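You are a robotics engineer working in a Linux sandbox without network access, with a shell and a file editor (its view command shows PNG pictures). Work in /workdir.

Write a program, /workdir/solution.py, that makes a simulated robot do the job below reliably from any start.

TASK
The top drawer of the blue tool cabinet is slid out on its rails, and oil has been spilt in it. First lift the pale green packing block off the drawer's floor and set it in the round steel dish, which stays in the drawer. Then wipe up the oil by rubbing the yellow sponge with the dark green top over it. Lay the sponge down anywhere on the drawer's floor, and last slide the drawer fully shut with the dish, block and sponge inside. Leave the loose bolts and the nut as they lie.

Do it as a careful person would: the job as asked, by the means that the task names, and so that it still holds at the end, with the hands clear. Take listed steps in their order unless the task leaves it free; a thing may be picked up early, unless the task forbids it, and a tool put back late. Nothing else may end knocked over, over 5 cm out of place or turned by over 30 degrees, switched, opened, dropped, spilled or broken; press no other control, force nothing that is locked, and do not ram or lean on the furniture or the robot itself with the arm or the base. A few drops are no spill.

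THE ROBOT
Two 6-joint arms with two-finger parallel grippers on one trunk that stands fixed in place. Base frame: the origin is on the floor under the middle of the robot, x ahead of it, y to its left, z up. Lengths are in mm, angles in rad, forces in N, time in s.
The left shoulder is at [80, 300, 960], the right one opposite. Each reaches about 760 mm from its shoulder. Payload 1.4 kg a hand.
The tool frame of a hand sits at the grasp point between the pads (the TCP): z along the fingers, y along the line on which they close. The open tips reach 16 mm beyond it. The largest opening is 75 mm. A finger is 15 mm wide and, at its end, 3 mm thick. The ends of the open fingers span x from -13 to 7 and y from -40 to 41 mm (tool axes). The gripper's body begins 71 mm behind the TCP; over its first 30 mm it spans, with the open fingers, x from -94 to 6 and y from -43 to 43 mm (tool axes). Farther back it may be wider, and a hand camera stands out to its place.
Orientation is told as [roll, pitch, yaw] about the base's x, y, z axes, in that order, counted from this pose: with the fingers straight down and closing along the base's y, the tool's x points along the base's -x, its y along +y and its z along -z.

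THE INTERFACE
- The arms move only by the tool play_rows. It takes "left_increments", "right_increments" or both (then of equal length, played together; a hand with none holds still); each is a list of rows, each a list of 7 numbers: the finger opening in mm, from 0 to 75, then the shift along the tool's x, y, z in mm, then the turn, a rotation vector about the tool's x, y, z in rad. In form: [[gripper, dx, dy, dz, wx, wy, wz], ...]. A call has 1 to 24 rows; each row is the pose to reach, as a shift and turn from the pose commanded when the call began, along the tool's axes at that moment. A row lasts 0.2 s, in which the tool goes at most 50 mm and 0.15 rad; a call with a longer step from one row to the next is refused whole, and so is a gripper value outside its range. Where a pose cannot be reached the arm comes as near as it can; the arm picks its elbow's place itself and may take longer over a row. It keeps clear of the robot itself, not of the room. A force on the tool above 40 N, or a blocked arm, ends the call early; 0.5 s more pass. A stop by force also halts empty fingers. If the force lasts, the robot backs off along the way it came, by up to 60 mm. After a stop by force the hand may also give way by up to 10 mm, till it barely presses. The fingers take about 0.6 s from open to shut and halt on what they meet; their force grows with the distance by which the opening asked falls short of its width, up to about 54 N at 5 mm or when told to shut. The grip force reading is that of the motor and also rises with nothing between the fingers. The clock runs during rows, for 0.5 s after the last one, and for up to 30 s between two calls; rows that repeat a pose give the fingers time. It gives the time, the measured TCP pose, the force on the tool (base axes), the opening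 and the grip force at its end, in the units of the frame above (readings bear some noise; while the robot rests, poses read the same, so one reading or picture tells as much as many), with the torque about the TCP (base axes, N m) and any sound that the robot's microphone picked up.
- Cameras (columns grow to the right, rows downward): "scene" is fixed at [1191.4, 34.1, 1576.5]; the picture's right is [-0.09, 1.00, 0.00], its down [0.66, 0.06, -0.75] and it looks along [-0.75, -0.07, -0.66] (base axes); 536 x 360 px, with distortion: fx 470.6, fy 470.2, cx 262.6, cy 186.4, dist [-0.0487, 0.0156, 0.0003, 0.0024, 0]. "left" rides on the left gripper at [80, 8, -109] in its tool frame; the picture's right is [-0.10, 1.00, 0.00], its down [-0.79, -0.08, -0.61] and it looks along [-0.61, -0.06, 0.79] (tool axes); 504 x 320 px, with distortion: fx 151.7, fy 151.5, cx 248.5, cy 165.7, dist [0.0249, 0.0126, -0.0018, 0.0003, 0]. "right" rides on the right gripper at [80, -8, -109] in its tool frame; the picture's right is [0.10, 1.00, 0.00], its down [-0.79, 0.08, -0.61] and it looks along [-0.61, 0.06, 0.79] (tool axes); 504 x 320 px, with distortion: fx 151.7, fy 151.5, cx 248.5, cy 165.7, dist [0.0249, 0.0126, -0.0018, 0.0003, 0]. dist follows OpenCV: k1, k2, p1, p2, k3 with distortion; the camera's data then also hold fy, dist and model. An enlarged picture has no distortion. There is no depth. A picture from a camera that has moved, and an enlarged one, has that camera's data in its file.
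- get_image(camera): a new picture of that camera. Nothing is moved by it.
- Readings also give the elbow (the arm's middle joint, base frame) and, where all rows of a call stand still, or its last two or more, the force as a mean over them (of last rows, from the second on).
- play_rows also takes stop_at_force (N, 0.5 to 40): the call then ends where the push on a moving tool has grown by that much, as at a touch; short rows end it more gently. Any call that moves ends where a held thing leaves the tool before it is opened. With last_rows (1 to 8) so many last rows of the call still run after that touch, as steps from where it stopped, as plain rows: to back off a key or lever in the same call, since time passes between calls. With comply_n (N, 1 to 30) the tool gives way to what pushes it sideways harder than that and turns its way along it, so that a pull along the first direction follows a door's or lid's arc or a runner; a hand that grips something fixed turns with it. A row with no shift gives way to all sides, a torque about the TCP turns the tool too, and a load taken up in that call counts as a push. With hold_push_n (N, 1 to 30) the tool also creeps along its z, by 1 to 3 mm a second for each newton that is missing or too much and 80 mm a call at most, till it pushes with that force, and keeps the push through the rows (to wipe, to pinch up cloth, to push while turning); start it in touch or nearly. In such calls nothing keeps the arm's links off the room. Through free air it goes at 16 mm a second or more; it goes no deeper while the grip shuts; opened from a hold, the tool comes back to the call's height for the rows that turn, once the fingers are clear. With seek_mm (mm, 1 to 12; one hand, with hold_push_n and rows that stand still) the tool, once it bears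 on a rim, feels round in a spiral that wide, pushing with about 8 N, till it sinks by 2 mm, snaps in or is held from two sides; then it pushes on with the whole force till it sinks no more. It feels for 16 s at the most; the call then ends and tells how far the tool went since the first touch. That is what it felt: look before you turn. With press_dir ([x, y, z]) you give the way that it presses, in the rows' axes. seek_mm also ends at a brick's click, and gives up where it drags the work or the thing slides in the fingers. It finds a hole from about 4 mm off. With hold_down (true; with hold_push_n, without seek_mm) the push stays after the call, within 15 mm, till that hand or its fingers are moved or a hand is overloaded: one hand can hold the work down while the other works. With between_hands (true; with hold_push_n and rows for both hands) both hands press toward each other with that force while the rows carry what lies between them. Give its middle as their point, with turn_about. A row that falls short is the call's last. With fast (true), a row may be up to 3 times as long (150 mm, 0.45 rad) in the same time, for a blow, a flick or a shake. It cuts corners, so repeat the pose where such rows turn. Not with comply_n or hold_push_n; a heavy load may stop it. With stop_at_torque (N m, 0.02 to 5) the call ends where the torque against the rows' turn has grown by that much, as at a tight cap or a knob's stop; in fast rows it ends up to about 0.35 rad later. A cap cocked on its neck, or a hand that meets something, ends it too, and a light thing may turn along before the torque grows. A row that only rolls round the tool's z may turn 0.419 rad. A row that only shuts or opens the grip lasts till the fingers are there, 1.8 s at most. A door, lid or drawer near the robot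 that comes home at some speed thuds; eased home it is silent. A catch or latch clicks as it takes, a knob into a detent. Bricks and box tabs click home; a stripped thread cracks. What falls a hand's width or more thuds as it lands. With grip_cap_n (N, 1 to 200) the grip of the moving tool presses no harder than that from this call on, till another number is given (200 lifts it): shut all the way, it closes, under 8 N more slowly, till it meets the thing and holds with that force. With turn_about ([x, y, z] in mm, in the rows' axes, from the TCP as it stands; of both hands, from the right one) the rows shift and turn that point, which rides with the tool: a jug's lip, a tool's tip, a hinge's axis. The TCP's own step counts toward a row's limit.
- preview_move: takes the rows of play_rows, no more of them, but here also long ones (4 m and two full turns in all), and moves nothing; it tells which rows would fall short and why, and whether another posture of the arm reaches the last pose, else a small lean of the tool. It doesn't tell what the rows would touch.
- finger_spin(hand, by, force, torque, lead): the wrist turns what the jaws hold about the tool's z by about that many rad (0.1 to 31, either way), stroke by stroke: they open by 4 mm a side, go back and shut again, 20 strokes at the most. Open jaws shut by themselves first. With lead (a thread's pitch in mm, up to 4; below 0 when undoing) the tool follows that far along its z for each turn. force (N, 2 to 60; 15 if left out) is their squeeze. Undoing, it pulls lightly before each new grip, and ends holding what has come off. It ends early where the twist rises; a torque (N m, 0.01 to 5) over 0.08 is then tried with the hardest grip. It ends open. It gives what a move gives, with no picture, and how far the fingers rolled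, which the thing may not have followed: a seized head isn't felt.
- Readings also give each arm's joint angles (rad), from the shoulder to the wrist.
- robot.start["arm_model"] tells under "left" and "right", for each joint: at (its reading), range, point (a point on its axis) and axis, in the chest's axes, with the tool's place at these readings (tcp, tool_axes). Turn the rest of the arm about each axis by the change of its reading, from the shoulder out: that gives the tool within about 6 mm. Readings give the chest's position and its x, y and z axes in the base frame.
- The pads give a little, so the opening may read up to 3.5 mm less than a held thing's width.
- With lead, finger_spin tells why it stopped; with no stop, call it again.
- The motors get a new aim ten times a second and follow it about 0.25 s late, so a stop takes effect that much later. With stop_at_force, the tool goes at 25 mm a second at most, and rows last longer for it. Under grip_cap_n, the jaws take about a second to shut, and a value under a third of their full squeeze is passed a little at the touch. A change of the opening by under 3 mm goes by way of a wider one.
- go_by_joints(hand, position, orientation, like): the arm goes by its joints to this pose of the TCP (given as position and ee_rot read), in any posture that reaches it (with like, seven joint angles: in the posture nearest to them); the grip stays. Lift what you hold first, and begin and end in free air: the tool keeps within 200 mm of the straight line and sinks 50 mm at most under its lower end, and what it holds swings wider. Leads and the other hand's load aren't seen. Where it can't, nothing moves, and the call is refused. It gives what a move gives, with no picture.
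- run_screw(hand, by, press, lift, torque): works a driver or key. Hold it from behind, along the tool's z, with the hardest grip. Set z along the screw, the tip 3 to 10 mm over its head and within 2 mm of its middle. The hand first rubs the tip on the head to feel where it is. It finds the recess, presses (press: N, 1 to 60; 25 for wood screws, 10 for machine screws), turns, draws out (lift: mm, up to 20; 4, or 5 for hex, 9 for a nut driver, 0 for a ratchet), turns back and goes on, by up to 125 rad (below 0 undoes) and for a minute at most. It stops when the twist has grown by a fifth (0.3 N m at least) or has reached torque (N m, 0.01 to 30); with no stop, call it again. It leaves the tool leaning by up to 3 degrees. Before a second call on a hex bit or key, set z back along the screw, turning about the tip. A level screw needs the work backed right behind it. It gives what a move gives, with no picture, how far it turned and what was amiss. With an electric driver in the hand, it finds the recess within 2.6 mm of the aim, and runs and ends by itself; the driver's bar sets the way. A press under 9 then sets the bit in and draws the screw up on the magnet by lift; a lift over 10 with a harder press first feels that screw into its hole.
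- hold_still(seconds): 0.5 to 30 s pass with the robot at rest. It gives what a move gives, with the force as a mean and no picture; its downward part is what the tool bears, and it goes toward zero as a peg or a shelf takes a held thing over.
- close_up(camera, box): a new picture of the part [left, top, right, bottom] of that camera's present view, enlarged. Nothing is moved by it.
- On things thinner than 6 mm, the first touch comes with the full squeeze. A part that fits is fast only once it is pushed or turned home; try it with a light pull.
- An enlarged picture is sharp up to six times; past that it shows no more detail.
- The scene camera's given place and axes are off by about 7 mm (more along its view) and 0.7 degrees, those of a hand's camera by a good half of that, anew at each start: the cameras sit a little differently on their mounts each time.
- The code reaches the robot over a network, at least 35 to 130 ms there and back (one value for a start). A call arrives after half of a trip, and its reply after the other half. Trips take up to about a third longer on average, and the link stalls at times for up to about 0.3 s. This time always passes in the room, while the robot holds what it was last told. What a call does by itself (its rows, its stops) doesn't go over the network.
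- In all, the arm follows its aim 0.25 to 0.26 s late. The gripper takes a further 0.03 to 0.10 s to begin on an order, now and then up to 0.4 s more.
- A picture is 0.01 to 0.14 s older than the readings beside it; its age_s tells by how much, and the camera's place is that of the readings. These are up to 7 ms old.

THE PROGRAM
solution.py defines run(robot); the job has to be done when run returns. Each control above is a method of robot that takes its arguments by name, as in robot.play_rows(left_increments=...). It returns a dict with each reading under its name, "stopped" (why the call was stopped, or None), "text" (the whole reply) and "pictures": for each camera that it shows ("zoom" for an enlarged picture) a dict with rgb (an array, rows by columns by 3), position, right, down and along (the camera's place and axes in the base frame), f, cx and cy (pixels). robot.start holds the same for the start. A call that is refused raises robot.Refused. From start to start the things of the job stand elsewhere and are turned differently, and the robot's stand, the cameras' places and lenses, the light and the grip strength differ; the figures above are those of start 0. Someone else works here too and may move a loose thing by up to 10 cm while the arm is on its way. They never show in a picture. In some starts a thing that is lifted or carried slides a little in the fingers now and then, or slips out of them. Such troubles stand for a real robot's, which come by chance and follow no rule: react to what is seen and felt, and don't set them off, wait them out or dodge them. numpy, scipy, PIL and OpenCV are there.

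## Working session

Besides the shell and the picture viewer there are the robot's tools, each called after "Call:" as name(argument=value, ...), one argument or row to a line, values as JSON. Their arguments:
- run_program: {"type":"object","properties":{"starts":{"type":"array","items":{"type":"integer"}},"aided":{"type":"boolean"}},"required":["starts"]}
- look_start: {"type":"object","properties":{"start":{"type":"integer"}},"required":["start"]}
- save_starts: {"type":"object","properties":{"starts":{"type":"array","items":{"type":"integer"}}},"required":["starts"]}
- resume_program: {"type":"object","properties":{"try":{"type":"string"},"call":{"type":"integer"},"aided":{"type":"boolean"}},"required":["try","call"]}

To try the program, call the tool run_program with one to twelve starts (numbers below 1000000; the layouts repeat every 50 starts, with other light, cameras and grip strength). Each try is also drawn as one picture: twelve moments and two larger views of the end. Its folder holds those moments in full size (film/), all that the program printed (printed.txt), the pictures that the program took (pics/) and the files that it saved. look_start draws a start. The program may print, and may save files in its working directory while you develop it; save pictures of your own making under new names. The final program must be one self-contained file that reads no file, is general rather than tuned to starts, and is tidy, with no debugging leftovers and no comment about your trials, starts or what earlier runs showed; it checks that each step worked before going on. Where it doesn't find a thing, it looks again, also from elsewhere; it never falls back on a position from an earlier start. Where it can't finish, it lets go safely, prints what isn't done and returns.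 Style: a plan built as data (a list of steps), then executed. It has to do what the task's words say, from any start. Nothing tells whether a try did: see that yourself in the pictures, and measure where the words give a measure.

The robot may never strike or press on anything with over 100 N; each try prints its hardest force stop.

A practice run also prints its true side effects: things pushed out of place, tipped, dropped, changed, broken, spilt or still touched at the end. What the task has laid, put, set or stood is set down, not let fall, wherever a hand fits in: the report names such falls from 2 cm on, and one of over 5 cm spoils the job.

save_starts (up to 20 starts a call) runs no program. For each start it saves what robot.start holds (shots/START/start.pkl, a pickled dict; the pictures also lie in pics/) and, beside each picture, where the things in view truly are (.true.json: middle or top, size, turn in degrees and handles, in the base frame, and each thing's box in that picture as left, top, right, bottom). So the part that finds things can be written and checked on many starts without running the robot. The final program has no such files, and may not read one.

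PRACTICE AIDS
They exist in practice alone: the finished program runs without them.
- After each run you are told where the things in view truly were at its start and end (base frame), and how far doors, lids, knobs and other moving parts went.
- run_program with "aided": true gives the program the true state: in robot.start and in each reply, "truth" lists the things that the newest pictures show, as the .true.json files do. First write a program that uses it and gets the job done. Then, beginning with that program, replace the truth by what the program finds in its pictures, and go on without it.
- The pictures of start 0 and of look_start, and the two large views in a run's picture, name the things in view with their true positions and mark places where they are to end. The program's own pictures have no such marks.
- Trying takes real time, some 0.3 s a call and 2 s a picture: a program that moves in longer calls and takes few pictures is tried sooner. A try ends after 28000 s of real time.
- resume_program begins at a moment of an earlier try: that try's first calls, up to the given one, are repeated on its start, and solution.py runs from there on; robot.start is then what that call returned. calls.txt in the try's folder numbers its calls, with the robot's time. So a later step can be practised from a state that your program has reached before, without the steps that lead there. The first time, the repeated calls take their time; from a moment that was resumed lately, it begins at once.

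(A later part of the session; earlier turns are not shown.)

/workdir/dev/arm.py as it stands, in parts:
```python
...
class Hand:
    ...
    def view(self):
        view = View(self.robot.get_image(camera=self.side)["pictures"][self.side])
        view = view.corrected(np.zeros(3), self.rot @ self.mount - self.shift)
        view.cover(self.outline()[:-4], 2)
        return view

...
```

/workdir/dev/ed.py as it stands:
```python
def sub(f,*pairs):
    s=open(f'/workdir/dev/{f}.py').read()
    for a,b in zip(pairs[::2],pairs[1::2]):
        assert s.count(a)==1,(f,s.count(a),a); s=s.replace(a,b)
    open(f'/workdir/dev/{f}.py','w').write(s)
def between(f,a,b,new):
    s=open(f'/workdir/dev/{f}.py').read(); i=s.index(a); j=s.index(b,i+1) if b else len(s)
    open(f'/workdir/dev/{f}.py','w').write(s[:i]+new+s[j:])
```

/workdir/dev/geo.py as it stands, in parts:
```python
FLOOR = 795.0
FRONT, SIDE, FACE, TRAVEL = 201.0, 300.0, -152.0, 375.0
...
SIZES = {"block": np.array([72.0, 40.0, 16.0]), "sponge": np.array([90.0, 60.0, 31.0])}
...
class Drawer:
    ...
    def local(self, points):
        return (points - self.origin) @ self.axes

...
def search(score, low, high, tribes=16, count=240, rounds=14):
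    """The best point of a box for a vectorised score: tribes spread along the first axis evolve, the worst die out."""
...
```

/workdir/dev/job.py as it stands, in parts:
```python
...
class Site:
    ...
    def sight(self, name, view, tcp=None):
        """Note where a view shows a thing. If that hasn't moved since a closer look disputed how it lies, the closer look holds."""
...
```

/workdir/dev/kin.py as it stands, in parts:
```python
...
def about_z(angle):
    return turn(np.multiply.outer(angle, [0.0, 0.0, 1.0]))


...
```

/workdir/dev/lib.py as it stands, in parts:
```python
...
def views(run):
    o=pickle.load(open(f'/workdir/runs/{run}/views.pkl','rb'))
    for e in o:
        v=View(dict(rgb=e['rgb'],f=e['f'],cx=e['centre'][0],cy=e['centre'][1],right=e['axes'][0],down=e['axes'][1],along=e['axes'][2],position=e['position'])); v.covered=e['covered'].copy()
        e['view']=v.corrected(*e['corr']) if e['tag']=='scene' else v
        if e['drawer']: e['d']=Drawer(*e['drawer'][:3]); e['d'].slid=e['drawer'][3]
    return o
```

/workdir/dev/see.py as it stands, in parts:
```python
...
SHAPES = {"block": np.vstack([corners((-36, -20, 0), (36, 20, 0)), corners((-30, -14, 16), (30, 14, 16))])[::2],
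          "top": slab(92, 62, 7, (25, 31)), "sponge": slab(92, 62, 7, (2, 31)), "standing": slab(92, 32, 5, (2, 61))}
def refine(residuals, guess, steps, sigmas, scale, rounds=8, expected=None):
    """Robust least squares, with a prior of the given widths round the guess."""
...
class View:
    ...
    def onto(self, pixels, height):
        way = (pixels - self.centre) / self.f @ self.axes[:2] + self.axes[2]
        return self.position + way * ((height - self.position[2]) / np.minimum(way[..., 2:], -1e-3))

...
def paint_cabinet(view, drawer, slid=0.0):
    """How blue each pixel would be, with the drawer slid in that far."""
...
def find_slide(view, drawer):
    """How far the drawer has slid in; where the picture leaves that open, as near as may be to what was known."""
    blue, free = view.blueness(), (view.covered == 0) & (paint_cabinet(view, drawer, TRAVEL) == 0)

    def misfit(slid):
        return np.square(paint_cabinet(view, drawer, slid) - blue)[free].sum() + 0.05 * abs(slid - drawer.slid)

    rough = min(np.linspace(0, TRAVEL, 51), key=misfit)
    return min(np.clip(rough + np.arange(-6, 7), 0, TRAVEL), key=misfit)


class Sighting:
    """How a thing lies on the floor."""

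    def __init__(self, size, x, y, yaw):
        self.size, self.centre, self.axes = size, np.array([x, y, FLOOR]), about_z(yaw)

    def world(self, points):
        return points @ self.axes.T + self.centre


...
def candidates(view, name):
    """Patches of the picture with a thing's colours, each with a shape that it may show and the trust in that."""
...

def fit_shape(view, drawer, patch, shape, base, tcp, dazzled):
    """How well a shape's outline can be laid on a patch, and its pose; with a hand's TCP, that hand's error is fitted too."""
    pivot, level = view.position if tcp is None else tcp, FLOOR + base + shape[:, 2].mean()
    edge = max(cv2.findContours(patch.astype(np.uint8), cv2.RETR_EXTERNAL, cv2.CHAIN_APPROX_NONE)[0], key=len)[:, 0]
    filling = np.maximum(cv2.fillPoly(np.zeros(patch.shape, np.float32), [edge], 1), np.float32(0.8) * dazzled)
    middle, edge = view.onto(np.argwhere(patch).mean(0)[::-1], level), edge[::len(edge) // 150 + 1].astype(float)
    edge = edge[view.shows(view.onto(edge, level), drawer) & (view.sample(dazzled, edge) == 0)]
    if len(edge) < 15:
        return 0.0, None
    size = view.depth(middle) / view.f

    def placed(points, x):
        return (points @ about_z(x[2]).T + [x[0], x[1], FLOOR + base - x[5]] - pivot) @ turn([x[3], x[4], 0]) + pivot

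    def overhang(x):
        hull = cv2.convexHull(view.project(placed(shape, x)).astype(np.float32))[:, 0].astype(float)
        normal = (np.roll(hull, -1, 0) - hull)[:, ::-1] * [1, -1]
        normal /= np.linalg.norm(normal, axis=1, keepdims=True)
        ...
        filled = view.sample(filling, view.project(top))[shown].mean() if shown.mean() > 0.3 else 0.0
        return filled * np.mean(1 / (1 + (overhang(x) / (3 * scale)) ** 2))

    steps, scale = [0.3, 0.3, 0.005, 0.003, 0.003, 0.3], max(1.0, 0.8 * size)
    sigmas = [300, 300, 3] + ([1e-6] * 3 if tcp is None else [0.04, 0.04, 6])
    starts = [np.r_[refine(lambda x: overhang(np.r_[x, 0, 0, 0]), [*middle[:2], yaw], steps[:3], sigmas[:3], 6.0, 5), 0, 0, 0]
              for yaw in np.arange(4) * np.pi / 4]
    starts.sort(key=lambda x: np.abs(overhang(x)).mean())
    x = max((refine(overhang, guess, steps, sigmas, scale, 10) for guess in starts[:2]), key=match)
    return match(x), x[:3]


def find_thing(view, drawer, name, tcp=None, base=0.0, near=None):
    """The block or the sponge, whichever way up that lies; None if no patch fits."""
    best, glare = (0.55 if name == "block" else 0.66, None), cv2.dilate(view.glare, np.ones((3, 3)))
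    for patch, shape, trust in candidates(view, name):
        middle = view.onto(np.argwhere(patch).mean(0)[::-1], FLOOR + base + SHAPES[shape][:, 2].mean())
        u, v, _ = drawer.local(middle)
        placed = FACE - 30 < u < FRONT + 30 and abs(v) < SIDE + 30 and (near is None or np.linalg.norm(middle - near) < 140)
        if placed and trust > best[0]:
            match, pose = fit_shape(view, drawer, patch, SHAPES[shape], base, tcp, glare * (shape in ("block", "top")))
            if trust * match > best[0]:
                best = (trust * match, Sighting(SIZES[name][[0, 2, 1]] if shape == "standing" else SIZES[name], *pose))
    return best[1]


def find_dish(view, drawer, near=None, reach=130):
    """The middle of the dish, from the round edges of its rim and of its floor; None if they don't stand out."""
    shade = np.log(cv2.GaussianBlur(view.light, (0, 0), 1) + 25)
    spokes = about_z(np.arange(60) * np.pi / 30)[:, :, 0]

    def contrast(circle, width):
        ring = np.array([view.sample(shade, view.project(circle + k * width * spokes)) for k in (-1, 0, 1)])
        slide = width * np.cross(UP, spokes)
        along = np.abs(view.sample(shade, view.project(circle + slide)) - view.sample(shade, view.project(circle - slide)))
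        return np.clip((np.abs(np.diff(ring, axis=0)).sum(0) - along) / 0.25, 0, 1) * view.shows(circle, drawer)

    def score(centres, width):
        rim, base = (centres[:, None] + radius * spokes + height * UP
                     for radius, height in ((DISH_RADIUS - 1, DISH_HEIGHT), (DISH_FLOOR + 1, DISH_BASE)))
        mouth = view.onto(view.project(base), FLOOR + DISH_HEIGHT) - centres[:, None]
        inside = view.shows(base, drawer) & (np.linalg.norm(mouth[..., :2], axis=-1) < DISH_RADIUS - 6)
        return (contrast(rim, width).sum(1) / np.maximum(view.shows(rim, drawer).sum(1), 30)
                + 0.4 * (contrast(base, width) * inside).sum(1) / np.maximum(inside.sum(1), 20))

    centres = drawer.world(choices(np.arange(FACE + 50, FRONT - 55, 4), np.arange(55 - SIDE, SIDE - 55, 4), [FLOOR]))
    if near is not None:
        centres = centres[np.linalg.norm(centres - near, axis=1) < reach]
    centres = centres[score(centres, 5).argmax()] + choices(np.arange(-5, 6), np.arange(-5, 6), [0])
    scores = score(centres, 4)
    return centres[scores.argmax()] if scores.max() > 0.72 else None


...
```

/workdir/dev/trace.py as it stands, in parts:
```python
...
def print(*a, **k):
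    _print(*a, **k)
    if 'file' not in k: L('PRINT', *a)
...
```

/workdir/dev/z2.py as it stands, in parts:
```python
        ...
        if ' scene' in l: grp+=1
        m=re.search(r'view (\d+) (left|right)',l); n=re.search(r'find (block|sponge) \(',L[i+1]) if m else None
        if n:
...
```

```bash
cd /workdir/dev; cat geo.py trace.py lib.py lg.sh z5.py vv.py; ls /workdir/runs | tail -30
```

```text
FLOOR = 795.0
FRONT, SIDE, FACE, TRAVEL = 201.0, 300.0, -152.0, 375.0
HANDLE, HANDLE_Z = 255.0, 912.0
DISH_RADIUS, DISH_HEIGHT, DISH_FLOOR, DISH_BASE = 74.0, 42.0, 62.0, 14.0
SIZES = {"block": np.array([72.0, 40.0, 16.0]), "sponge": np.array([90.0, 60.0, 31.0])}
TIP, OPEN, ARM_RADIUS = 16.0, 75.0, 48.0
CAMERA = np.array([80.0, 0.0, -109.0])
UP, LEVEL = np.array([0.0, 0.0, 1.0]), np.array([1.0, 1.0, 0.0])

# Boxes (low corner, high corner) in the drawer's frame: u out along the rails, v across, z up.
SLIDING = np.array([[[FRONT, -315, 780], [219, 315, 932]], [[219, -300, 895], [HANDLE, 300, 922]],
                    [[FACE, SIDE, 780], [FRONT, SIDE + 3, 899]], [[FACE, -SIDE - 3, 780], [FRONT, -SIDE, 899]]])
STANDING = np.array([[[-620, -342, 0], [FACE, 342, 969]], [[-620, -330, 960], [-240, 330, 1065]],
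                     [[-620, -330, 960], [-370, 330, 1260]]], float)

# The robot's own crossbar, in the base frame.
CROSSBAR = np.array([[[-100, -380, 700], [160, 380, 850]]], float)

# Balls (x, y, z, radius) in the tool's frame; a finger's y counts from its pad.
FINGER = np.array([[4, 1.5, 13, 3], [-7, 1.5, 13, 3], [3, 3, 0, 4], [-17, 3, 0, 4], [1, 6, -18, 6], [-30, 5, -18, 5],
                   [-2, 10, -36, 9], [-25, 10, -36, 9], [-48, 8, -38, 8], [-4, 17, -58, 12], [-30, 17, -58, 12],
                   [-58, 15, -60, 11], [-88, 13, -63, 9]], float)
BODY = np.array([[x, y, -79, 11] for x in (-84, -44, -4) for y in (-34, 0, 34)]
                + [[-44, 0, z, 31] for z in (-105, -135, -165)]
                + [[-82, 0, -102, 17], [10, 0, -118, 10], [35, 0, -118, 10], [60, 0, -118, 11], [86, 0, -120, 21]], float)


def choices(*values):
    return np.stack(np.meshgrid(*values, indexing="ij"), -1).reshape(-1, len(values))


def hand_balls(opening):
    finger = FINGER + [0, opening / 2, 0, 0]
    return np.vstack([finger, finger * [1, -1, 1, 1], BODY])


def box_distance(points, boxes):
    points = np.ascontiguousarray(np.moveaxis(points, -1, 0), np.float32)
    nearest = np.inf
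    for low, high in boxes.tolist():
        beyond = np.array([np.maximum(a - p, p - b) for a, b, p in zip(low, high, points)])
        nearest = np.minimum(nearest, np.sqrt((np.maximum(beyond, 0) ** 2).sum(0)) + np.minimum(beyond.max(0), 0))
    return nearest


class Drawer:
    """The frame of the fully open drawer, and how far it has slid in from there."""

    def __init__(self, x, y, heading):
        self.origin, self.axes, self.heading = np.array([x, y, 0.0]), about_z(heading), heading
        self.slid = 0.0

    def local(self, points):
        return (points - self.origin) @ self.axes

    def world(self, points):
        return np.asarray(points, float) @ self.axes.T + self.origin

    def boxes(self):
        return np.vstack([SLIDING - [self.slid, 0, 0], STANDING])


class Obstacles:
    """The furniture, the dish as a hollow, and upright posts (x, y, radius, height) that stand for things in the drawer."""

    def __init__(self, drawer, dish=None, posts=()):
        self.drawer, self.dish, self.posts = drawer, dish, posts

    def distance(self, points):
        gap = np.minimum(box_distance(self.drawer.local(points), self.drawer.boxes()), box_distance(points, CROSSBAR))
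        low = points[..., 2] < FLOOR + DISH_HEIGHT + 60
        x, y, z = (points[low] - FLOOR * UP).T.astype(np.float32)
        sides = [(np.hypot(x - a, y - b) - radius, z - height) for a, b, radius, height in self.posts]
        if self.dish is not None:
            out = np.hypot(x - self.dish[0], y - self.dish[1])
            wall = np.interp(z, [DISH_BASE, DISH_HEIGHT], [DISH_FLOOR, DISH_RADIUS - 2])
            sides.append((np.maximum(wall - out, out - DISH_RADIUS), z - DISH_HEIGHT))
        nearest = gap[low]
        for beside, above in sides:
            apart = np.hypot(np.maximum(beside, 0), np.maximum(above, 0))
            nearest = np.minimum(nearest, apart + np.minimum(np.maximum(beside, above), 0))
        gap[low] = nearest
        return gap


def search(score, low, high, tribes=16, count=240, rounds=14):
    """The best point of a box for a vectorised score: tribes spread along the first axis evolve, the worst die out."""
    rng = np.random.default_rng(0)
    low, span = np.array(low, float), np.subtract(high, low)
    points = rng.random((tribes, 2 * count, len(low)))
    points[..., 0] = (points[..., 0] + np.arange(tribes)[:, None]) / tribes
    for spread in np.geomspace(0.15, 0.008, rounds):
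        values = score((low + points * span).reshape(-1, len(low))).reshape(points.shape[:2])
        alive = np.argsort(-values.max(1))[:max(2, int(0.88 * len(points)))]
        elite = points[alive[:, None], np.argsort(-values[alive])[:, :count // 20]]
        fresh = np.tile(elite, (1, 19, 1))
        fresh += rng.normal(size=fresh.shape) * spread * rng.random(fresh.shape[:2] + (1,)) * np.r_[0.4, [1.5] * (len(low) - 1)]
        points = np.clip(np.concatenate([elite, fresh], 1), 0, 1)
    return low + elite[0, 0] * span, values.max()


def apply(rot, vector):
    return (rot @ np.asarray(vector, float)[..., None])[..., 0]


def tool_axes(yaw, pitch, roll):
    return about_z(yaw) @ turn(np.multiply.outer(roll, [1, 0, 0])) @ turn(np.multiply.outer(pitch, [0, 1, 0])) @ DOWN


def tip_depth(rot, opening):
    """How far the lowest corner of the fingertips lies below the TCP."""
    down = -rot[..., 2, :]
    return TIP * down[..., 2] + np.maximum(7 * down[..., 0], -10 * down[..., 0]) + np.abs(down[..., 1]) * (opening / 2 + 2)


import pickle, time, traceback
_log = open('log.txt', 'w'); _views = []; _G = {}
def L(*a): print(f"[{_G.get('t',0):.0f}]", *a, file=_log, flush=True)
def R(x, n=0): return np.round(np.asarray(x, float), n).tolist() if n else np.round(np.asarray(x, float)).astype(int).tolist()
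def loc(p):
    d = _G['job'].site.drawer
    return R(d.local(p) - [0, 0, FLOOR]) if d is not None else R(p)
def wrap(owner, name, after):
    f = getattr(owner, name) if not isinstance(owner, dict) else owner[name]
    def g(*a, **k):
        t = time.process_time(); r = f(*a, **k); after(r, time.process_time() - t, *a, **k); return r
    owner.__setitem__(name, g) if isinstance(owner, dict) else setattr(owner, name, g)
def ang(rot):
    z = rot[:, 2]; return f"tilt {np.degrees(np.arccos(-z[2])):.0f} roll {np.degrees(np.arcsin(rot[2,1])):.0f}"
wrap(Job, '__init__', lambda r, t, s, *a: _G.update(job=s))
_play = Hand.play
_moves = []
def _p(s, P, Rr=None, push=None, **k):
    P = np.atleast_2d(P); err = None; before = (s.pos + s.shift, s.rot)
    try: _play(s, P, Rr, push, **k)
    except Setback as e: err = e
    snd = [l for l in s.text.split('\n') if 'heard' in l]
    L('   play', s.side[0], len(P), 'push' if push else '', k or '', loc(s.pos), 'err', R((s.pos - P[-1]) @ (_G['job'].site.drawer.axes if _G['job'].site.drawer else np.eye(3))), 'w', s.width, 'F', R(s.force), *snd, err or '')
    _moves.append(dict(side=s.side, before=before, P=P + s.shift, R=Rr, after=(s.pos + s.shift, s.rot), push=push, force=s.force, err=bool(err), text=s.text))
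    if err: raise err
Hand.play = _p
wrap(Hand, 'note', lambda r, t, s, rep: (_G.update(t=rep.get('t', 0)), _G.update(text=rep.get('text'))))
wrap(Hand, 'register', lambda r, t, s, c: L(' register', s.side, R(c, 1), R(s.shift, 1)))
wrap(Hand, 'calibrate', lambda r, t, s, o: L(' mount', s.side, R(s.mount, 1)))
def _keep(v, tag, **k):
    j = _G['job']; _views.append(dict(tag=tag, t=_G['t'], rgb=v.rgb, f=v.f, centre=v.centre, axes=v.axes, position=v.position, covered=v.covered.copy(), corr=j.site.correction,
        drawer=j.site.drawer and (*j.site.drawer.origin[:2], j.site.drawer.heading, j.site.drawer.slid), dish=j.site.dish, spill=j.site.spill, things={n: (t.centre, t.axes) for n, t in j.site.things.items()}, **k)); L(' view', len(_views) - 1, tag)
wrap(Hand, 'view', lambda v, t, s: _keep(v, s.side, pos=s.pos, rot=s.rot, width=s.width))
wrap(Site, 'scene_view', lambda v, t, s: _keep(v, 'scene'))
G = globals()
def _yaw(a): return round((np.degrees(np.arctan2(a[1, 0], a[0, 0]) - _G['job'].site.drawer.heading) + 90) % 180 - 90)
wrap(G, 'find_thing', lambda r, t, v, d, n, *a, **k: L(' find', n, r and (loc(r.centre), _yaw(r.axes), '^' * int(r.size[2] > 40))))
wrap(G, 'find_dish', lambda r, t, *a, **k: L(' find dish', None if r is None else loc(r)))
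wrap(G, 'find_slide', lambda r, t, *a: L(' slid', r))
def _hold(tag, r, t): L(tag, f'{t:.1f}s', r[0].side, R(r[1].offset), ang(r[1].axes), 'ease', round(r[2], 1))
wrap(Grasps, '__init__', lambda r, t, s, *a: L('grasps', s.name, f'{t:.1f}s', len(s.options)))
wrap(Grasps, 'best', lambda r, t, s: _hold('hold' + '!?'[not r[1]], r[0], t))
wrap(G, 'plan_drag', lambda r, t, *a: (_hold('drag', r[0], t), L('  goals', [loc(g)[:2] for g in r[1]])))
wrap(G, 'plan_pinch', lambda r, t, *a: _hold('pinch', r, t))
wrap(G, 'plan_route', lambda r, t, *a: L('route', f'{t:.1f}s', [loc(g)[:2] for g in r]))
wrap(G, 'plan_push', lambda r, t, *a: L('plan_push', r[0].side, loc(r[1](0)[0]), ang(r[1](0)[1]), ang(r[1](375)[1]), 'ease', round(r[2], 1)))
for _n in ('plan_block_place', 'plan_aside', 'plan_pull', 'plan_survey'):
    wrap(G, _n, lambda r, t, *a, _n=_n, **k: L(_n, f'{t:.1f}s', loc(r[-3]), ang(r[-2]), 'ease', round(r[-1], 1)))
wrap(G, 'plan_wipe', lambda r, t, *a: L('plan_wipe', len(r[0]), loc(r[0][0, 0]), loc(r[0][-1, 1]), ang(r[1]), 'ease', round(r[2], 1)))
wrap(Site, 'find_oil', lambda r, t, s, *a: L(' oil', len(s.oil), len(s.oil) and (R(s.drawer.local(s.oil).min(0)[:2]), R(s.drawer.local(s.oil).max(0)[:2])), [loc(np.r_[p[:2], FLOOR])[:2] + [round(p[2])] for p in s.floor.posts(s.drawer)]))
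_run, _print = run, print
def print(*a, **k):
    _print(*a, **k)
    if 'file' not in k: L('PRINT', *a)
class _Late(BaseException): pass
_sv = Site.look
def _look(s):
    if _G.get('t', 0) > 800: raise _Late()
    _sv(s)
Site.look = _look
def run(robot):
    try: _run(robot)
    except _Late: print('OUT OF TRIAL TIME')
    finally: pickle.dump(_views, open('views.pkl', 'wb')); pickle.dump(_moves, open('moves.pkl', 'wb'))
from common import *
import time,sys,types,os
np.set_printoptions(suppress=True,linewidth=200)
rad=np.radians;deg=np.degrees
exec(''.join(open(f'/workdir/dev/{n}.py').read() for n in os.environ.get('MODS','kin geo see arm plan job').split()))
def setup(s):
    S=load(s);T=truth(s);R,o=dframe(T); job=Job(types.SimpleNamespace(start=S)); site=job.site
    site.drawer=Drawer(o[0],o[1],np.arctan2(R[1,0],R[0,0])); site.dish=np.array(T['steel parts dish']['centre'])*[1,1,0]+[0,0,795]
    sp=T['sponge'];C=np.array(sp['corners']);e=max([C[1]-C[0],C[2]-C[1]],key=lambda x:np.linalg.norm(x[:2])); b=T['packing block']
    site.things={'block':Sighting(SIZES['block'],*b['centre'][:2],rad(b['yaw'])),'sponge':Sighting(SIZES['sponge'],*sp['centre'][:2],np.arctan2(e[1],e[0]))}
    t=np.linspace(0,6.28,30); site.oil=site.drawer.world(np.vstack([np.c_[87+k*46*np.cos(t),2+k*53*np.sin(t),t*0+FLOOR] for k in(.25,.5,.75,1)]))
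    return job,site,job.hands
def lyaw(site,a): return round((deg(np.arctan2(a[1,0],a[0,0])-site.drawer.heading)+90)%180-90)
def views(run):
    o=pickle.load(open(f'/workdir/runs/{run}/views.pkl','rb'))
    for e in o:
        v=View(dict(rgb=e['rgb'],f=e['f'],cx=e['centre'][0],cy=e['centre'][1],right=e['axes'][0],down=e['axes'][1],along=e['axes'][2],position=e['position'])); v.covered=e['covered'].copy()
        e['view']=v.corrected(*e['corr']) if e['tag']=='scene' else v
        if e['drawer']: e['d']=Drawer(*e['drawer'][:3]); e['d'].slid=e['drawer'][3]
    return o
# usage: lg.sh run t0 t1 [pattern-to-drop]
awk -v a=$2 -v b=$3 '{t=substr($1,2)+0; if(t>=a&&t<=b)print}' /workdir/runs/$1/log.txt | grep -v -E "view [0-9]+ scene|find dish${4:+|$4}" | sed -e "s/{'grip_cap_n': \([0-9]*\)}/g\1/; s/, /,/g; s/  */ /g; s/play //; s/stopped in row/row/; s/the commanded pose.*//" | cut -c1-150
from lib import *
o=views(sys.argv[1]); name=sys.argv[2]
for i in map(int,sys.argv[3:]):
    e=o[i]; v=e['view']; d=e['d']; glare=cv2.dilate(v.glare,np.ones((3,3)))
    print(i, d.local(v.position).round(), 'known', d.local(e['things'][name][0]).round())
    for patch,shape,trust in candidates(v,name):
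        middle = v.onto(np.argwhere(patch).mean(0)[::-1], FLOOR + SHAPES[shape][:, 2].mean())
        m,p=fit_shape(v,d,patch,SHAPES[shape],0,e.get('pos'),glare*(shape in('block','top')))
        print('  ',shape,patch.sum(),d.local(middle).round(),round(m,2),None if p is None else d.local(np.r_[p[:2],0]).round())
    r=find_thing(v,d,name,e.get('pos'),near=e['things'][name][0] if 'pos' in e else None); print('  ->',r and d.local(r.centre).round())
import pickle,sys,cv2,numpy as np,glob
ims=[]
for a in sys.argv[1:]:
    run,sel=a.split(':'); o=pickle.load(open(glob.glob(f'/workdir/runs/{run}/views.pkl')[0],'rb'))
    for i in ([int(i) for i in sel.split(',')] if sel else range(len(o))):
        e=o[i]; im=e['rgb'][:,:,::-1]
        if e['tag']!='scene': im=im[20:260,72:432]
        im=cv2.resize(im,(480,320)); cv2.putText(im,f"{run} {i} {e['tag']} t{e['t']:.0f}",(4,16),0,.5,(0,0,255),2); ims.append(im)
while len(ims)%3: ims.append(ims[0]*0)
cv2.imwrite('/workdir/dev/v.png',np.vstack([np.hstack(ims[i:i+3]) for i in range(0,len(ims),3)]))
043_start84
043_start85
043_start87
043_start90
043_start98
044_start12
045_start100
045_start102
045_start103
045_start104
045_start111
045_start112
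045_start127
045_start128
045_start134
045_start135
045_start140
045_start148
046_start105
046_start106
046_start108
046_start113
046_start114
046_start116
046_start118
046_start119
046_start120
046_start126
046_start143
046_start161
```

```bash
cd /workdir/dev; cp -r /workdir/dev/*.py /tmp/ 2>/dev/null; mkdir -p old/v7; cp kin.py geo.py see.py arm.py plan.py job.py old/v7/; grep -n "plan_push" /workdir/runs/046_start105/log.txt; tail -42 /workdir/runs/046_start105/log.txt | cut -c1-160; python vv.py 046_start161:20,32,34,38 046_start105:-1,-2
```

```text
300:[382] plan_push left [267, -182, 125] tilt 51 roll -6 tilt 52 roll -6 ease 19.6
328:[427] plan_push left [269, -154, 125] tilt 52 roll -5 tilt 52 roll -5 ease 20.0
352:[462] plan_push left [270, -151, 122] tilt 63 roll 8 tilt 63 roll 8 ease 20.0
[445]    play l 5   [-52, -153, 122] err [1, 0, 1] w 0.0 F [0, -2, 0] 
[447]    play l 4   [-71, -155, 123] err [0, -2, 1] w 0.0 F [-2, 1, 0] 
[448]    play l 4   [-80, -154, 127] err [1, 1, 4] w 0.0 F [-5, 2, -1] 
[449]    play l 4   [-91, -155, 128] err [-1, -2, 1] w 0.0 F [-5, 2, 0] 
[451]    play l 4   [-101, -154, 128] err [0, 1, 0] w 0.0 F [-6, 4, 0] 
[452]    play l 4   [-111, -154, 127] err [0, 0, 0] w 0.0 F [-7, 3, -2] 
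[453]    play l 4   [-112, -154, 126] err [9, 1, -1] w 0.0 F [-8, 1, 0] 
[455]    play l 4   [-65, -149, 120] err [-13, 5, -7] w 0.0 F [8, -4, 0] 
[456]    play l 3   [-63, -152, 128] err [2, -4, -5] w 0.0 F [0, 2, -3] 
[457]    play l 3   [-64, -148, 145] err [0, 1, 3] w 0.0 F [6, -4, 0] 
[458]    play l 4   [-65, -150, 167] err [0, -1, -2] w 0.0 F [0, 1, -2] 
[462]    play l 17   [-53, -492, 242] err [-3, 1, 7] w 0.0 F [1, -1, 2] 
[462]  view 24 scene
[462]  slid 166.0
[462]  find dish [30, 24, 0]
[462]  find block None
[462]  find sponge None
[462] plan_push left [270, -151, 122] tilt 63 roll 8 tilt 63 roll 8 ease 20.0
[470]    play l 20   [155, -155, 123] err [6, -4, 1] w 0.0 F [-2, 10, 0] 
[471]    play l 2   [151, -150, 122] err [3, 1, 0] w 0.0 F [0, -1, 1] 
[473]    play l 9   [111, -150, 114] err [0, 0, -8] w 0.0 F [0, -6, 0] 
[476]    play l 9   [69, -149, 117] err [-2, 1, 3] w 0.0 F [1, -5, 0] 
[477]    play l 5   [28, -150, 117] err [0, -1, 1] w 0.0 F [2, -6, 0] 
[479]    play l 5   [-11, -150, 117] err [0, 0, 0] w 0.0 F [3, -5, 0] 
[480]    play l 5   [-51, -149, 117] err [0, 0, 0] w 0.0 F [2, -4, 0] 
[482]    play l 4   [-71, -149, 119] err [0, 0, 2] w 0.0 F [6, -6, 0] 
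[483]    play l 4   [-80, -152, 118] err [1, -3, -1] w 0.0 F [-2, 2, -1] 
[484]    play l 4   [-89, -151, 121] err [0, 1, 3] w 0.0 F [-2, 2, 1] 
[486]    play l 4   [-99, -152, 123] err [1, 0, 2] w 0.0 F [-4, 2, 1] 
[487]    play l 4   [-110, -151, 124] err [-1, 1, 0] w 0.0 F [-2, 0, 1] 
[489]    play l 4   [-111, -150, 122] err [8, 1, -1] w 0.0 F [-7, 0, 1] 
[490]    play l 4   [-63, -147, 115] err [-11, 3, -7] w 0.0 F [5, -3, -1] 
[491]    play l 3   [-62, -150, 123] err [1, -3, -6] w 0.0 F [0, 1, -2] 
[492]    play l 3   [-63, -148, 137] err [0, -1, 0] w 0.0 F [1, 0, -3] 
[494]    play l 4   [-63, -147, 160] err [0, 0, 1] w 0.0 F [1, 1, -1] 
[498]    play l 17   [-51, -491, 240] err [-1, 2, 5] w 0.0 F [2, -1, 2] 
[498]  view 25 scene
[498]  slid 166.0
[498]  find dish [30, 24, 0]
[498]  find block None
[498]  find sponge None
[498] PRINT Not done: slide the drawer shut
```

View /workdir/dev/v.png

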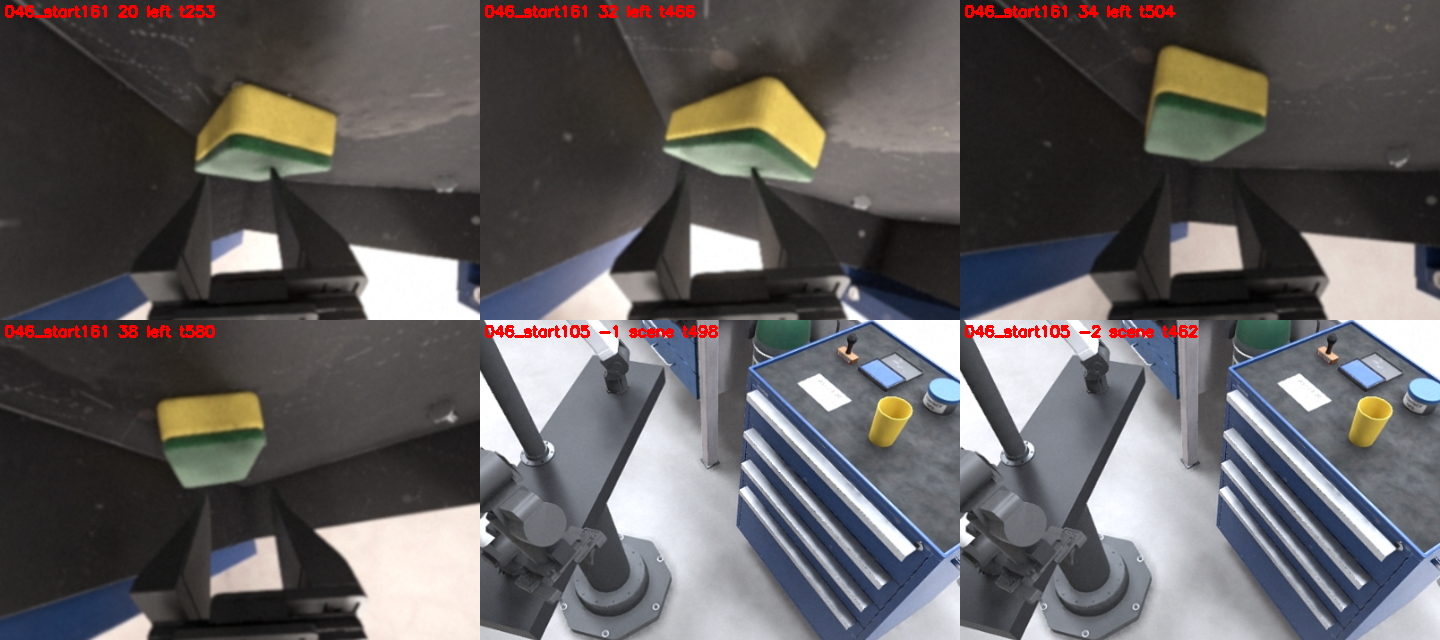

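```bash
cd /workdir/dev; export OMP_NUM_THREADS=1; python z5.py 046_start161 sponge 20 32 34 38; grep -E "find sponge|PRINT|view [0-9]+ (left|right)" /workdir/runs/046_start161/log.txt | cut -c1-100 | sed -n 1,80p | paste - - | cut -c1-150; cat z8.py
```

```text
20 [118. -89. 857.] known [147.  49. 795.]
   top 2194 [152. 121. 823.] 0.94 [140.  93.   0.]
   top 740 [134.  74. 823.] 0.94 [144. 124.   0.]
   top 2349 [152. 123. 823.] 0.86 [139.  91.   0.]
   top 759 [134.  74. 823.] 0.93 [144. 123.   0.]
   sponge 5980 [143.  73. 811.] 0.77 [137.  79.   0.]
   standing 5980 [135.  20. 826.] 0.0 [137.  52.   0.]
  -> [140.  93. 795.]
32 [155. -53. 863.] known [139.  86. 795.]
   top 2690 [125. 157. 823.] 0.87 [114. 115.   0.]
   top 1414 [126. 119. 823.] 0.34 [128. 133.   0.]
   top 2829 [124. 159. 823.] 0.9 [116. 108.   0.]
   top 1487 [126. 121. 823.] 0.46 [126. 135.   0.]
   sponge 6951 [131. 112. 811.] 0.96 [142.  85.   0.]
   standing 6951 [138.  64. 826.] 0.0 [143.  69.   0.]
  -> [116. 108. 795.]
34 [ 98. -57. 881.] known [141.  80. 795.]
   top 3159 [143. 117. 823.] 0.78 [135. 113.   0.]
   top 2086 [137.  98. 823.] 0.64 [147. 103.   0.]
   top 3260 [143. 117. 823.] 0.76 [133. 110.   0.]
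   top 2291 [138. 102. 823.] 0.83 [145.  97.   0.]
   sponge 6387 [136.  96. 811.] 0.73 [127.  95.   0.]
   standing 6387 [127.  63. 826.] 0.41 [129.  95.   0.]
  -> [135. 113. 795.]
38 [ 66. -63. 887.] known [136.  81. 795.]
   top 2494 [155. 115. 823.] 0.83 [153. 113.   0.]
   top 1834 [149. 101. 823.] 0.77 [158. 122.   0.]
   top 2570 [155. 115. 823.] 0.83 [153. 109.   0.]
   top 1949 [150. 104. 823.] 0.77 [158. 121.   0.]
   sponge 4922 [144.  95. 811.] 0.68 [139.  97.   0.]
   standing 4922 [128.  63. 826.] 0.46 [135.  94.   0.]
  -> [153. 113. 795.]
[9]  view 1 left	[22]  view 2 right
[26]  find sponge ([126, 175, 0], 45, '')	[26]  find sponge ([126, 175, 0], 45, '')
[47]  view 6 left	[52]  view 7 left
[55]  view 8 left	[90]  find sponge ([126, 175, 0], 45, '')
[100]  view 10 left	[103]  view 11 left
[121]  view 12 left	[143]  find sponge ([125, 175, 0], 45, '')
[143]  find sponge ([125, 175, 0], 45, '')	[176]  view 15 right
[176]  find sponge ([116, 171, 0], 44, '')	[180]  view 16 right
[180]  find sponge ([127, 177, 0], 43, '')	[183]  view 17 right
[183]  find sponge ([124, 175, 0], 43, '')	[220]  find sponge ([147, 49, 0], 53, '')
[246]  view 19 left	[246]  find sponge ([142, 45, 0], 52, '')
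[253]  view 20 left	[253]  find sponge ([140, 93, 0], -38, '')
[253] PRINT Trying to wipe up the oil and lay the sponge down: the sponge no longer lies as it did	[266]  find sponge ([147, 45, 0], 55, '')
[286]  view 22 left	[286]  find sponge ([151, 52, 0], 57, '')
[286] PRINT Trying to wipe up the oil and lay the sponge down: the sponge no longer lies as it did	[298]  find sponge ([147, 45, 0], 54, '')
[308]  view 24 left	[308]  find sponge ([149, 52, 0], 57, '')
[313]  view 25 left	[313]  find sponge ([151, 51, 0], 57, '')
[379]  find sponge ([137, 86, 0], 53, '')	[407]  view 27 left
[407]  find sponge ([139, 89, 0], 53, '')	[414]  view 28 left
[414]  find sponge ([139, 89, 0], 52, '')	[416]  view 29 left
[416]  find sponge ([128, 111, 0], 57, '')	[416] PRINT Trying to wipe up the oil and lay the sponge down: the sponge no longer lies as it did
[429]  find sponge ([139, 86, 0], 53, '')	[459]  view 31 left
[459]  find sponge ([136, 84, 0], 54, '')	[466]  view 32 left
[466]  find sponge ([116, 108, 0], -39, '')	[466] PRINT Trying to wipe up the oil and lay the sponge down: the sponge no longer lies as it did
[480]  find sponge ([141, 80, 0], 58, '')	[504]  view 34 left
[504]  find sponge ([135, 113, 0], -33, '')	[504] PRINT Trying to wipe up the oil and lay the sponge down: the sponge no longer lies as it did
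[518]  find sponge ([141, 80, 0], 58, '')	[542]  view 36 right
[542]  find sponge ([136, 81, 0], 56, '')	[542] PRINT Trying to wipe up the oil and lay the sponge down: the sponge no longer lies as it did
[552]  find sponge ([141, 80, 0], 58, '')	[580]  view 38 left
[580]  find sponge ([153, 113, 0], -33, '')	[580] PRINT Trying to wipe up the oil and lay the sponge down: the sponge no longer lies as it did
[590]  find sponge ([141, 80, 0], 58, '')	[598]  view 40 right
[598]  find sponge ([135, 82, 0], 55, '')	[598] PRINT Trying to wipe up the oil and lay the sponge down: the sponge no longer lies as it did
[609]  find sponge ([141, 80, 0], 58, '')	[633]  view 42 left
[633]  find sponge ([142, 80, 0], 59, '')	[640]  view 43 left
[640]  find sponge ([140, 84, 0], 62, '')	[644]  view 44 left
[644]  find sponge ([125, 107, 0], 67, '')	[644] PRINT Trying to wipe up the oil and lay the sponge down: the sponge no longer lies as it did
[657]  find sponge ([151, 77, 0], 64, '')	[668]  view 46 left
[668]  find sponge ([137, 81, 0], 65, '')	[672]  view 47 left
[672]  find sponge ([152, 119, 0], -11, '')	[672] PRINT Trying to wipe up the oil and lay the sponge down: the sponge no longer lies as it did
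[683]  find sponge ([145, 82, 0], 79, '')	[683] PRINT Not done: wipe up the oil and lay the sponge down; slide the drawer shut
from lib import *
import glob
old={}; exec(''.join(open(f'/workdir/dev/old/v5/{n}.py').read() for n in 'kin geo see'.split()),old)
n=0;t=0
for run in sys.argv[1:]:
  for p in sorted(glob.glob(f'/workdir/runs/{run}*/views.pkl')):
    o=views(p.split('/')[3])
    for i,e in enumerate(o):
        if 'd' not in e or 'sponge' not in e['things'] or e['d'].slid>100: continue
        v,d=e['view'],e['d']; t0=time.time(); a=find_thing(v,d,'sponge',e.get('pos')); t+=time.time()-t0; b=old['find_thing'](v,d,'sponge',e.get('pos')); n+=1
        if (a is None)!=(b is None) or (a and (np.linalg.norm(a.centre[:2]-b.centre[:2])>4 or a.size[2]!=b.size[2])):
            print(p.split('/')[3],i,e['tag'],'new',a and (d.local(a.centre)[:2].round(),a.size[2]),'old',b and (d.local(b.centre)[:2].round(),b.size[2]),'known',d.local(e['things']['sponge'][0])[:2].round())
print(n,t/n)
```

```bash
cd /workdir/dev; cat > e10.py <<'EOF'
from ed import *
sub('see','''    """How far the drawer has slid in; where the picture leaves that open, as near as may be to what was known."""''',
'''    """How far the drawer has slid in; where the picture leaves that open, as near as may be to what was known.

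    Blue that is missing counts for more than blue that is unexplained, since other things are blue too."""''',
'''        return np.square(paint_cabinet(view, drawer, slid) - blue)[free].sum() + 0.05 * abs(slid - drawer.slid)''',
'''        missing = (paint_cabinet(view, drawer, slid) - blue)[free]
        return (np.square(missing) * np.where(missing > 0, 2, 1)).sum() + 0.05 * abs(slid - drawer.slid)''',
'''    """How a thing lies on the floor."""

    def __init__(self, size, x, y, yaw):
        self.size, self.centre, self.axes = size, np.array([x, y, FLOOR]), about_z(yaw)
''','''    """How a thing lies on the floor, or on a base above it."""

    def __init__(self, size, x, y, yaw, base=0.0):
        self.size, self.centre, self.axes, self.base = size, np.array([x, y, FLOOR + base]), about_z(yaw), base

    def like(self, other):
        return abs(self.axes[:, 0] @ other.axes[:, 0]) > np.cos(0.35) and self.size[2] == other.size[2]
''',
'''def fit_shape(view, drawer, patch, shape, base, tcp, dazzled):
    """How well a shape's outline can be laid on a patch, and its pose; with a hand's TCP, that hand's error is fitted too."""''',
'''def fit_shape(view, drawer, patch, shape, base, tcp, dazzled, known):
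    """Poses that lay a shape's outline on a patch, each with its match; with a hand's TCP, that hand's error is fitted too."""''',
'''    if len(edge) < 15:
        return 0.0, None
''','''    if len(edge) < 15:
        return []
''',
'''    x = max((refine(overhang, guess, steps, sigmas, scale, 10) for guess in starts[:2]), key=match)
    return match(x), x[:3]
''','''    if known is not None:
        guess = np.r_[known.centre[:2], np.arctan2(known.axes[1, 0], known.axes[0, 0]), 0, 0, 0]
        starts.insert(2, refine(overhang, guess, steps, [15, 15, 0.1, *sigmas[3:]], 6.0, 6))
    fits = [refine(overhang, guess, steps, sigmas, scale, 10) for guess in starts[:2 if known is None else 3]]
    return [(match(x), x[:3]) for x in fits]
''')
between('see','def find_thing(','def find_dish(','''def find_thing(view, drawer, name, tcp=None, base=0.0, known=None):
    """The block or the sponge, whichever way up that lies; None if no patch fits.

    A fit counts for less if it goes against what is known, or rests on a top that is seen nearly edge-on."""
    best, glare = (0.0, None), cv2.dilate(view.glare, np.ones((3, 3)))
    for patch, shape, trust in candidates(view, name):
        middle = view.onto(np.argwhere(patch).mean(0)[::-1], FLOOR + base + SHAPES[shape][:, 2].mean())
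        (u, v, _), sight = drawer.local(middle), view.position - middle
        placed = FACE - 30 < u < FRONT + 30 and abs(v) < SIDE + 30 and (known is None or np.linalg.norm(middle - known.centre) < 140)
        weight = trust * min(0.6 + 0.8 * sight[2] / np.linalg.norm(sight), 1) if shape == "top" else trust
        if placed and weight > best[0]:
            for match, pose in fit_shape(view, drawer, patch, SHAPES[shape], base, tcp, glare * (shape in ("block", "top")), known):
                seen = Sighting(SIZES[name][[0, 2, 1]] if shape == "standing" else SIZES[name], *pose, base)
                score = weight * match * (1 if known is None or seen.like(known) else 0.85)
                if trust * match > (0.55 if name == "block" else 0.66) and score > best[0]:
                    best = (score, seen)
    return best[1]


''')
EOF
python e10.py; cat ed.py; sed -n '/^def find_thing/,/^def find_dish/p' see.py | tail -8
cat > z16.py <<'EOF'
from lib import *
import glob
old={}; exec(''.join(open(f'/workdir/dev/old/v7/{n}.py').read() for n in 'kin geo see'.split()),old)
n=0;t=0
import re
for run in sys.argv[1:]:
  for p in sorted(glob.glob(f'/workdir/runs/{run}*/views.pkl')):
    o=views(p.split('/')[3]); lines=open(p.replace('views.pkl','log.txt')).read().split('\n')
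    for k,l in enumerate(lines):
        m=re.search(r'view (\d+) (left|right)',l)
        if not m: continue
        m2=re.search(r'find (sponge|block)',lines[k+1])
        if not m2: continue
        i=int(m.group(1)); e=o[i]; name=m2.group(1)
        if name not in e['things']: continue
        c,ax=e['things'][name]; v,d=e['view'],e['d']
        if v.position[2]>1080: continue
        known=Sighting(SIZES[name],c[0],c[1],np.arctan2(ax[1,0],ax[0,0]))
        t0=time.time(); a=find_thing(v,d,name,e['pos'],0,known); t+=time.time()-t0; b=old['find_thing'](v,d,name,e['pos'],near=c); n+=1
        f=lambda a: a and ((d.local(a.centre)-d.local(c))[:2].round().tolist(), round((deg(np.arctan2(a.axes[1,0],a.axes[0,0])-np.arctan2(ax[1,0],ax[0,0]))+90)%180-90), '^'*int(a.size[2]>40))
        if (a is None)!=(b is None) or (a and (np.linalg.norm(a.centre[:2]-b.centre[:2])>4 or not a.like(b))):
            print(p.split('/')[3],i,name,'eye',round(v.position[2]-795),'new',f(a),'old',f(b),flush=True)
print(n,t/n)
EOF
export OMP_NUM_THREADS=1; (timeout 280 python z16.py 046 > /tmp/a.txt 2>&1 &  timeout 280 python z16.py 045 > /tmp/b.txt 2>&1; wait); cat /tmp/a.txt /tmp/b.txt
```

```text
def sub(f,*pairs):
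    s=open(f'/workdir/dev/{f}.py').read()
    for a,b in zip(pairs[::2],pairs[1::2]):
        assert s.count(a)==1,(f,s.count(a),a); s=s.replace(a,b)
    open(f'/workdir/dev/{f}.py','w').write(s)
def between(f,a,b,new):
    s=open(f'/workdir/dev/{f}.py').read(); i=s.index(a); j=s.index(b,i+1) if b else len(s)
    open(f'/workdir/dev/{f}.py','w').write(s[:i]+new+s[j:])
                seen = Sighting(SIZES[name][[0, 2, 1]] if shape == "standing" else SIZES[name], *pose, base)
                score = weight * match * (1 if known is None or seen.like(known) else 0.85)
                if trust * match > (0.55 if name == "block" else 0.66) and score > best[0]:
                    best = (score, seen)
    return best[1]


def find_dish(view, drawer, near=None, reach=130):
046_start116 19 block eye 153 new ([2.0, 5.0], -1, '') old ([-5.0, -3.0], 0, '')
046_start116 50 sponge eye 77 new ([-6.0, 28.0], -5, '') old ([-17.0, -6.0], 68, '')
046_start118 15 block eye 178 new ([-6.0, 0.0], -5, '') old ([-7.0, 9.0], -5, '')
046_start143 20 sponge eye 85 new ([-5.0, 12.0], 3, '') old ([-0.0, -1.0], -2, '^')
046_start161 20 sponge eye 62 new ([2.0, 0.0], 1, '') old ([-7.0, 44.0], -90, '')
046_start161 29 sponge eye 63 new ([1.0, -2.0], -1, '') old ([-9.0, 25.0], 5, '')
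046_start161 31 sponge eye 89 new ([-2.0, -7.0], 0, '') old ([-3.0, -2.0], 1, '')
046_start161 32 sponge eye 68 new ([3.0, -3.0], 1, '') old ([-23.0, 22.0], 87, '')
046_start161 34 sponge eye 86 new ([-3.0, -3.0], 1, '') old ([-6.0, 33.0], 89, '')
046_start161 38 sponge eye 92 new ([2.0, -4.0], 3, '') old ([17.0, 31.0], -89, '')
046_start161 43 sponge eye 65 new ([6.0, -2.0], 1, '') old ([5.0, 2.0], 3, '')
046_start161 44 sponge eye 64 new ([4.0, -3.0], -2, '') old ([-11.0, 25.0], 6, '')
046_start161 46 sponge eye 101 new ([-18.0, -4.0], 0, '') old ([-14.0, 5.0], 1, '')
046_start161 47 sponge eye 73 new ([-9.0, -3.0], 5, '') old ([2.0, 42.0], -76, '')
180 0.16253960265053644
045_start104 55 sponge eye 96 new ([0.0, 1.0], 1, '') old ([-3.0, 4.0], -10, '')
045_start104 64 sponge eye 92 new ([-3.0, -1.0], 3, '') old ([-11.0, -24.0], 3, '')
045_start104 66 sponge eye 154 new ([-5.0, -11.0], -2, '') old ([-12.0, -26.0], -1, '')
045_start104 75 sponge eye 107 new ([-4.0, 14.0], 0, '') old None
045_start127 16 block eye 68 new ([-1.0, -2.0], 0, '') old ([-7.0, 2.0], 4, '')
045_start134 30 block eye 197 new ([-3.0, 6.0], -11, '') old None
045_start134 62 sponge eye 67 new ([-1.0, -4.0], -2, '') old ([-15.0, -24.0], -86, '')
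045_start134 64 sponge eye 87 new ([16.0, 32.0], -2, '') old ([17.0, 24.0], 88, '')
045_start134 67 sponge eye 61 new ([1.0, 2.0], 0, '') old ([-16.0, -56.0], -11, '')
045_start134 70 sponge eye 60 new ([-2.0, -2.0], -1, '') old ([-22.0, -15.0], -84, '')
045_start134 73 sponge eye 61 new ([-2.0, -0.0], 1, '') old ([-54.0, -54.0], -7, '')
045_start135 7 block eye 177 new ([2.0, 0.0], 1, '') old ([-6.0, -4.0], 1, '')
045_start135 8 block eye 176 new ([1.0, 1.0], -1, '') old ([-6.0, -2.0], -1, '')
227 0.13885614630409274
```

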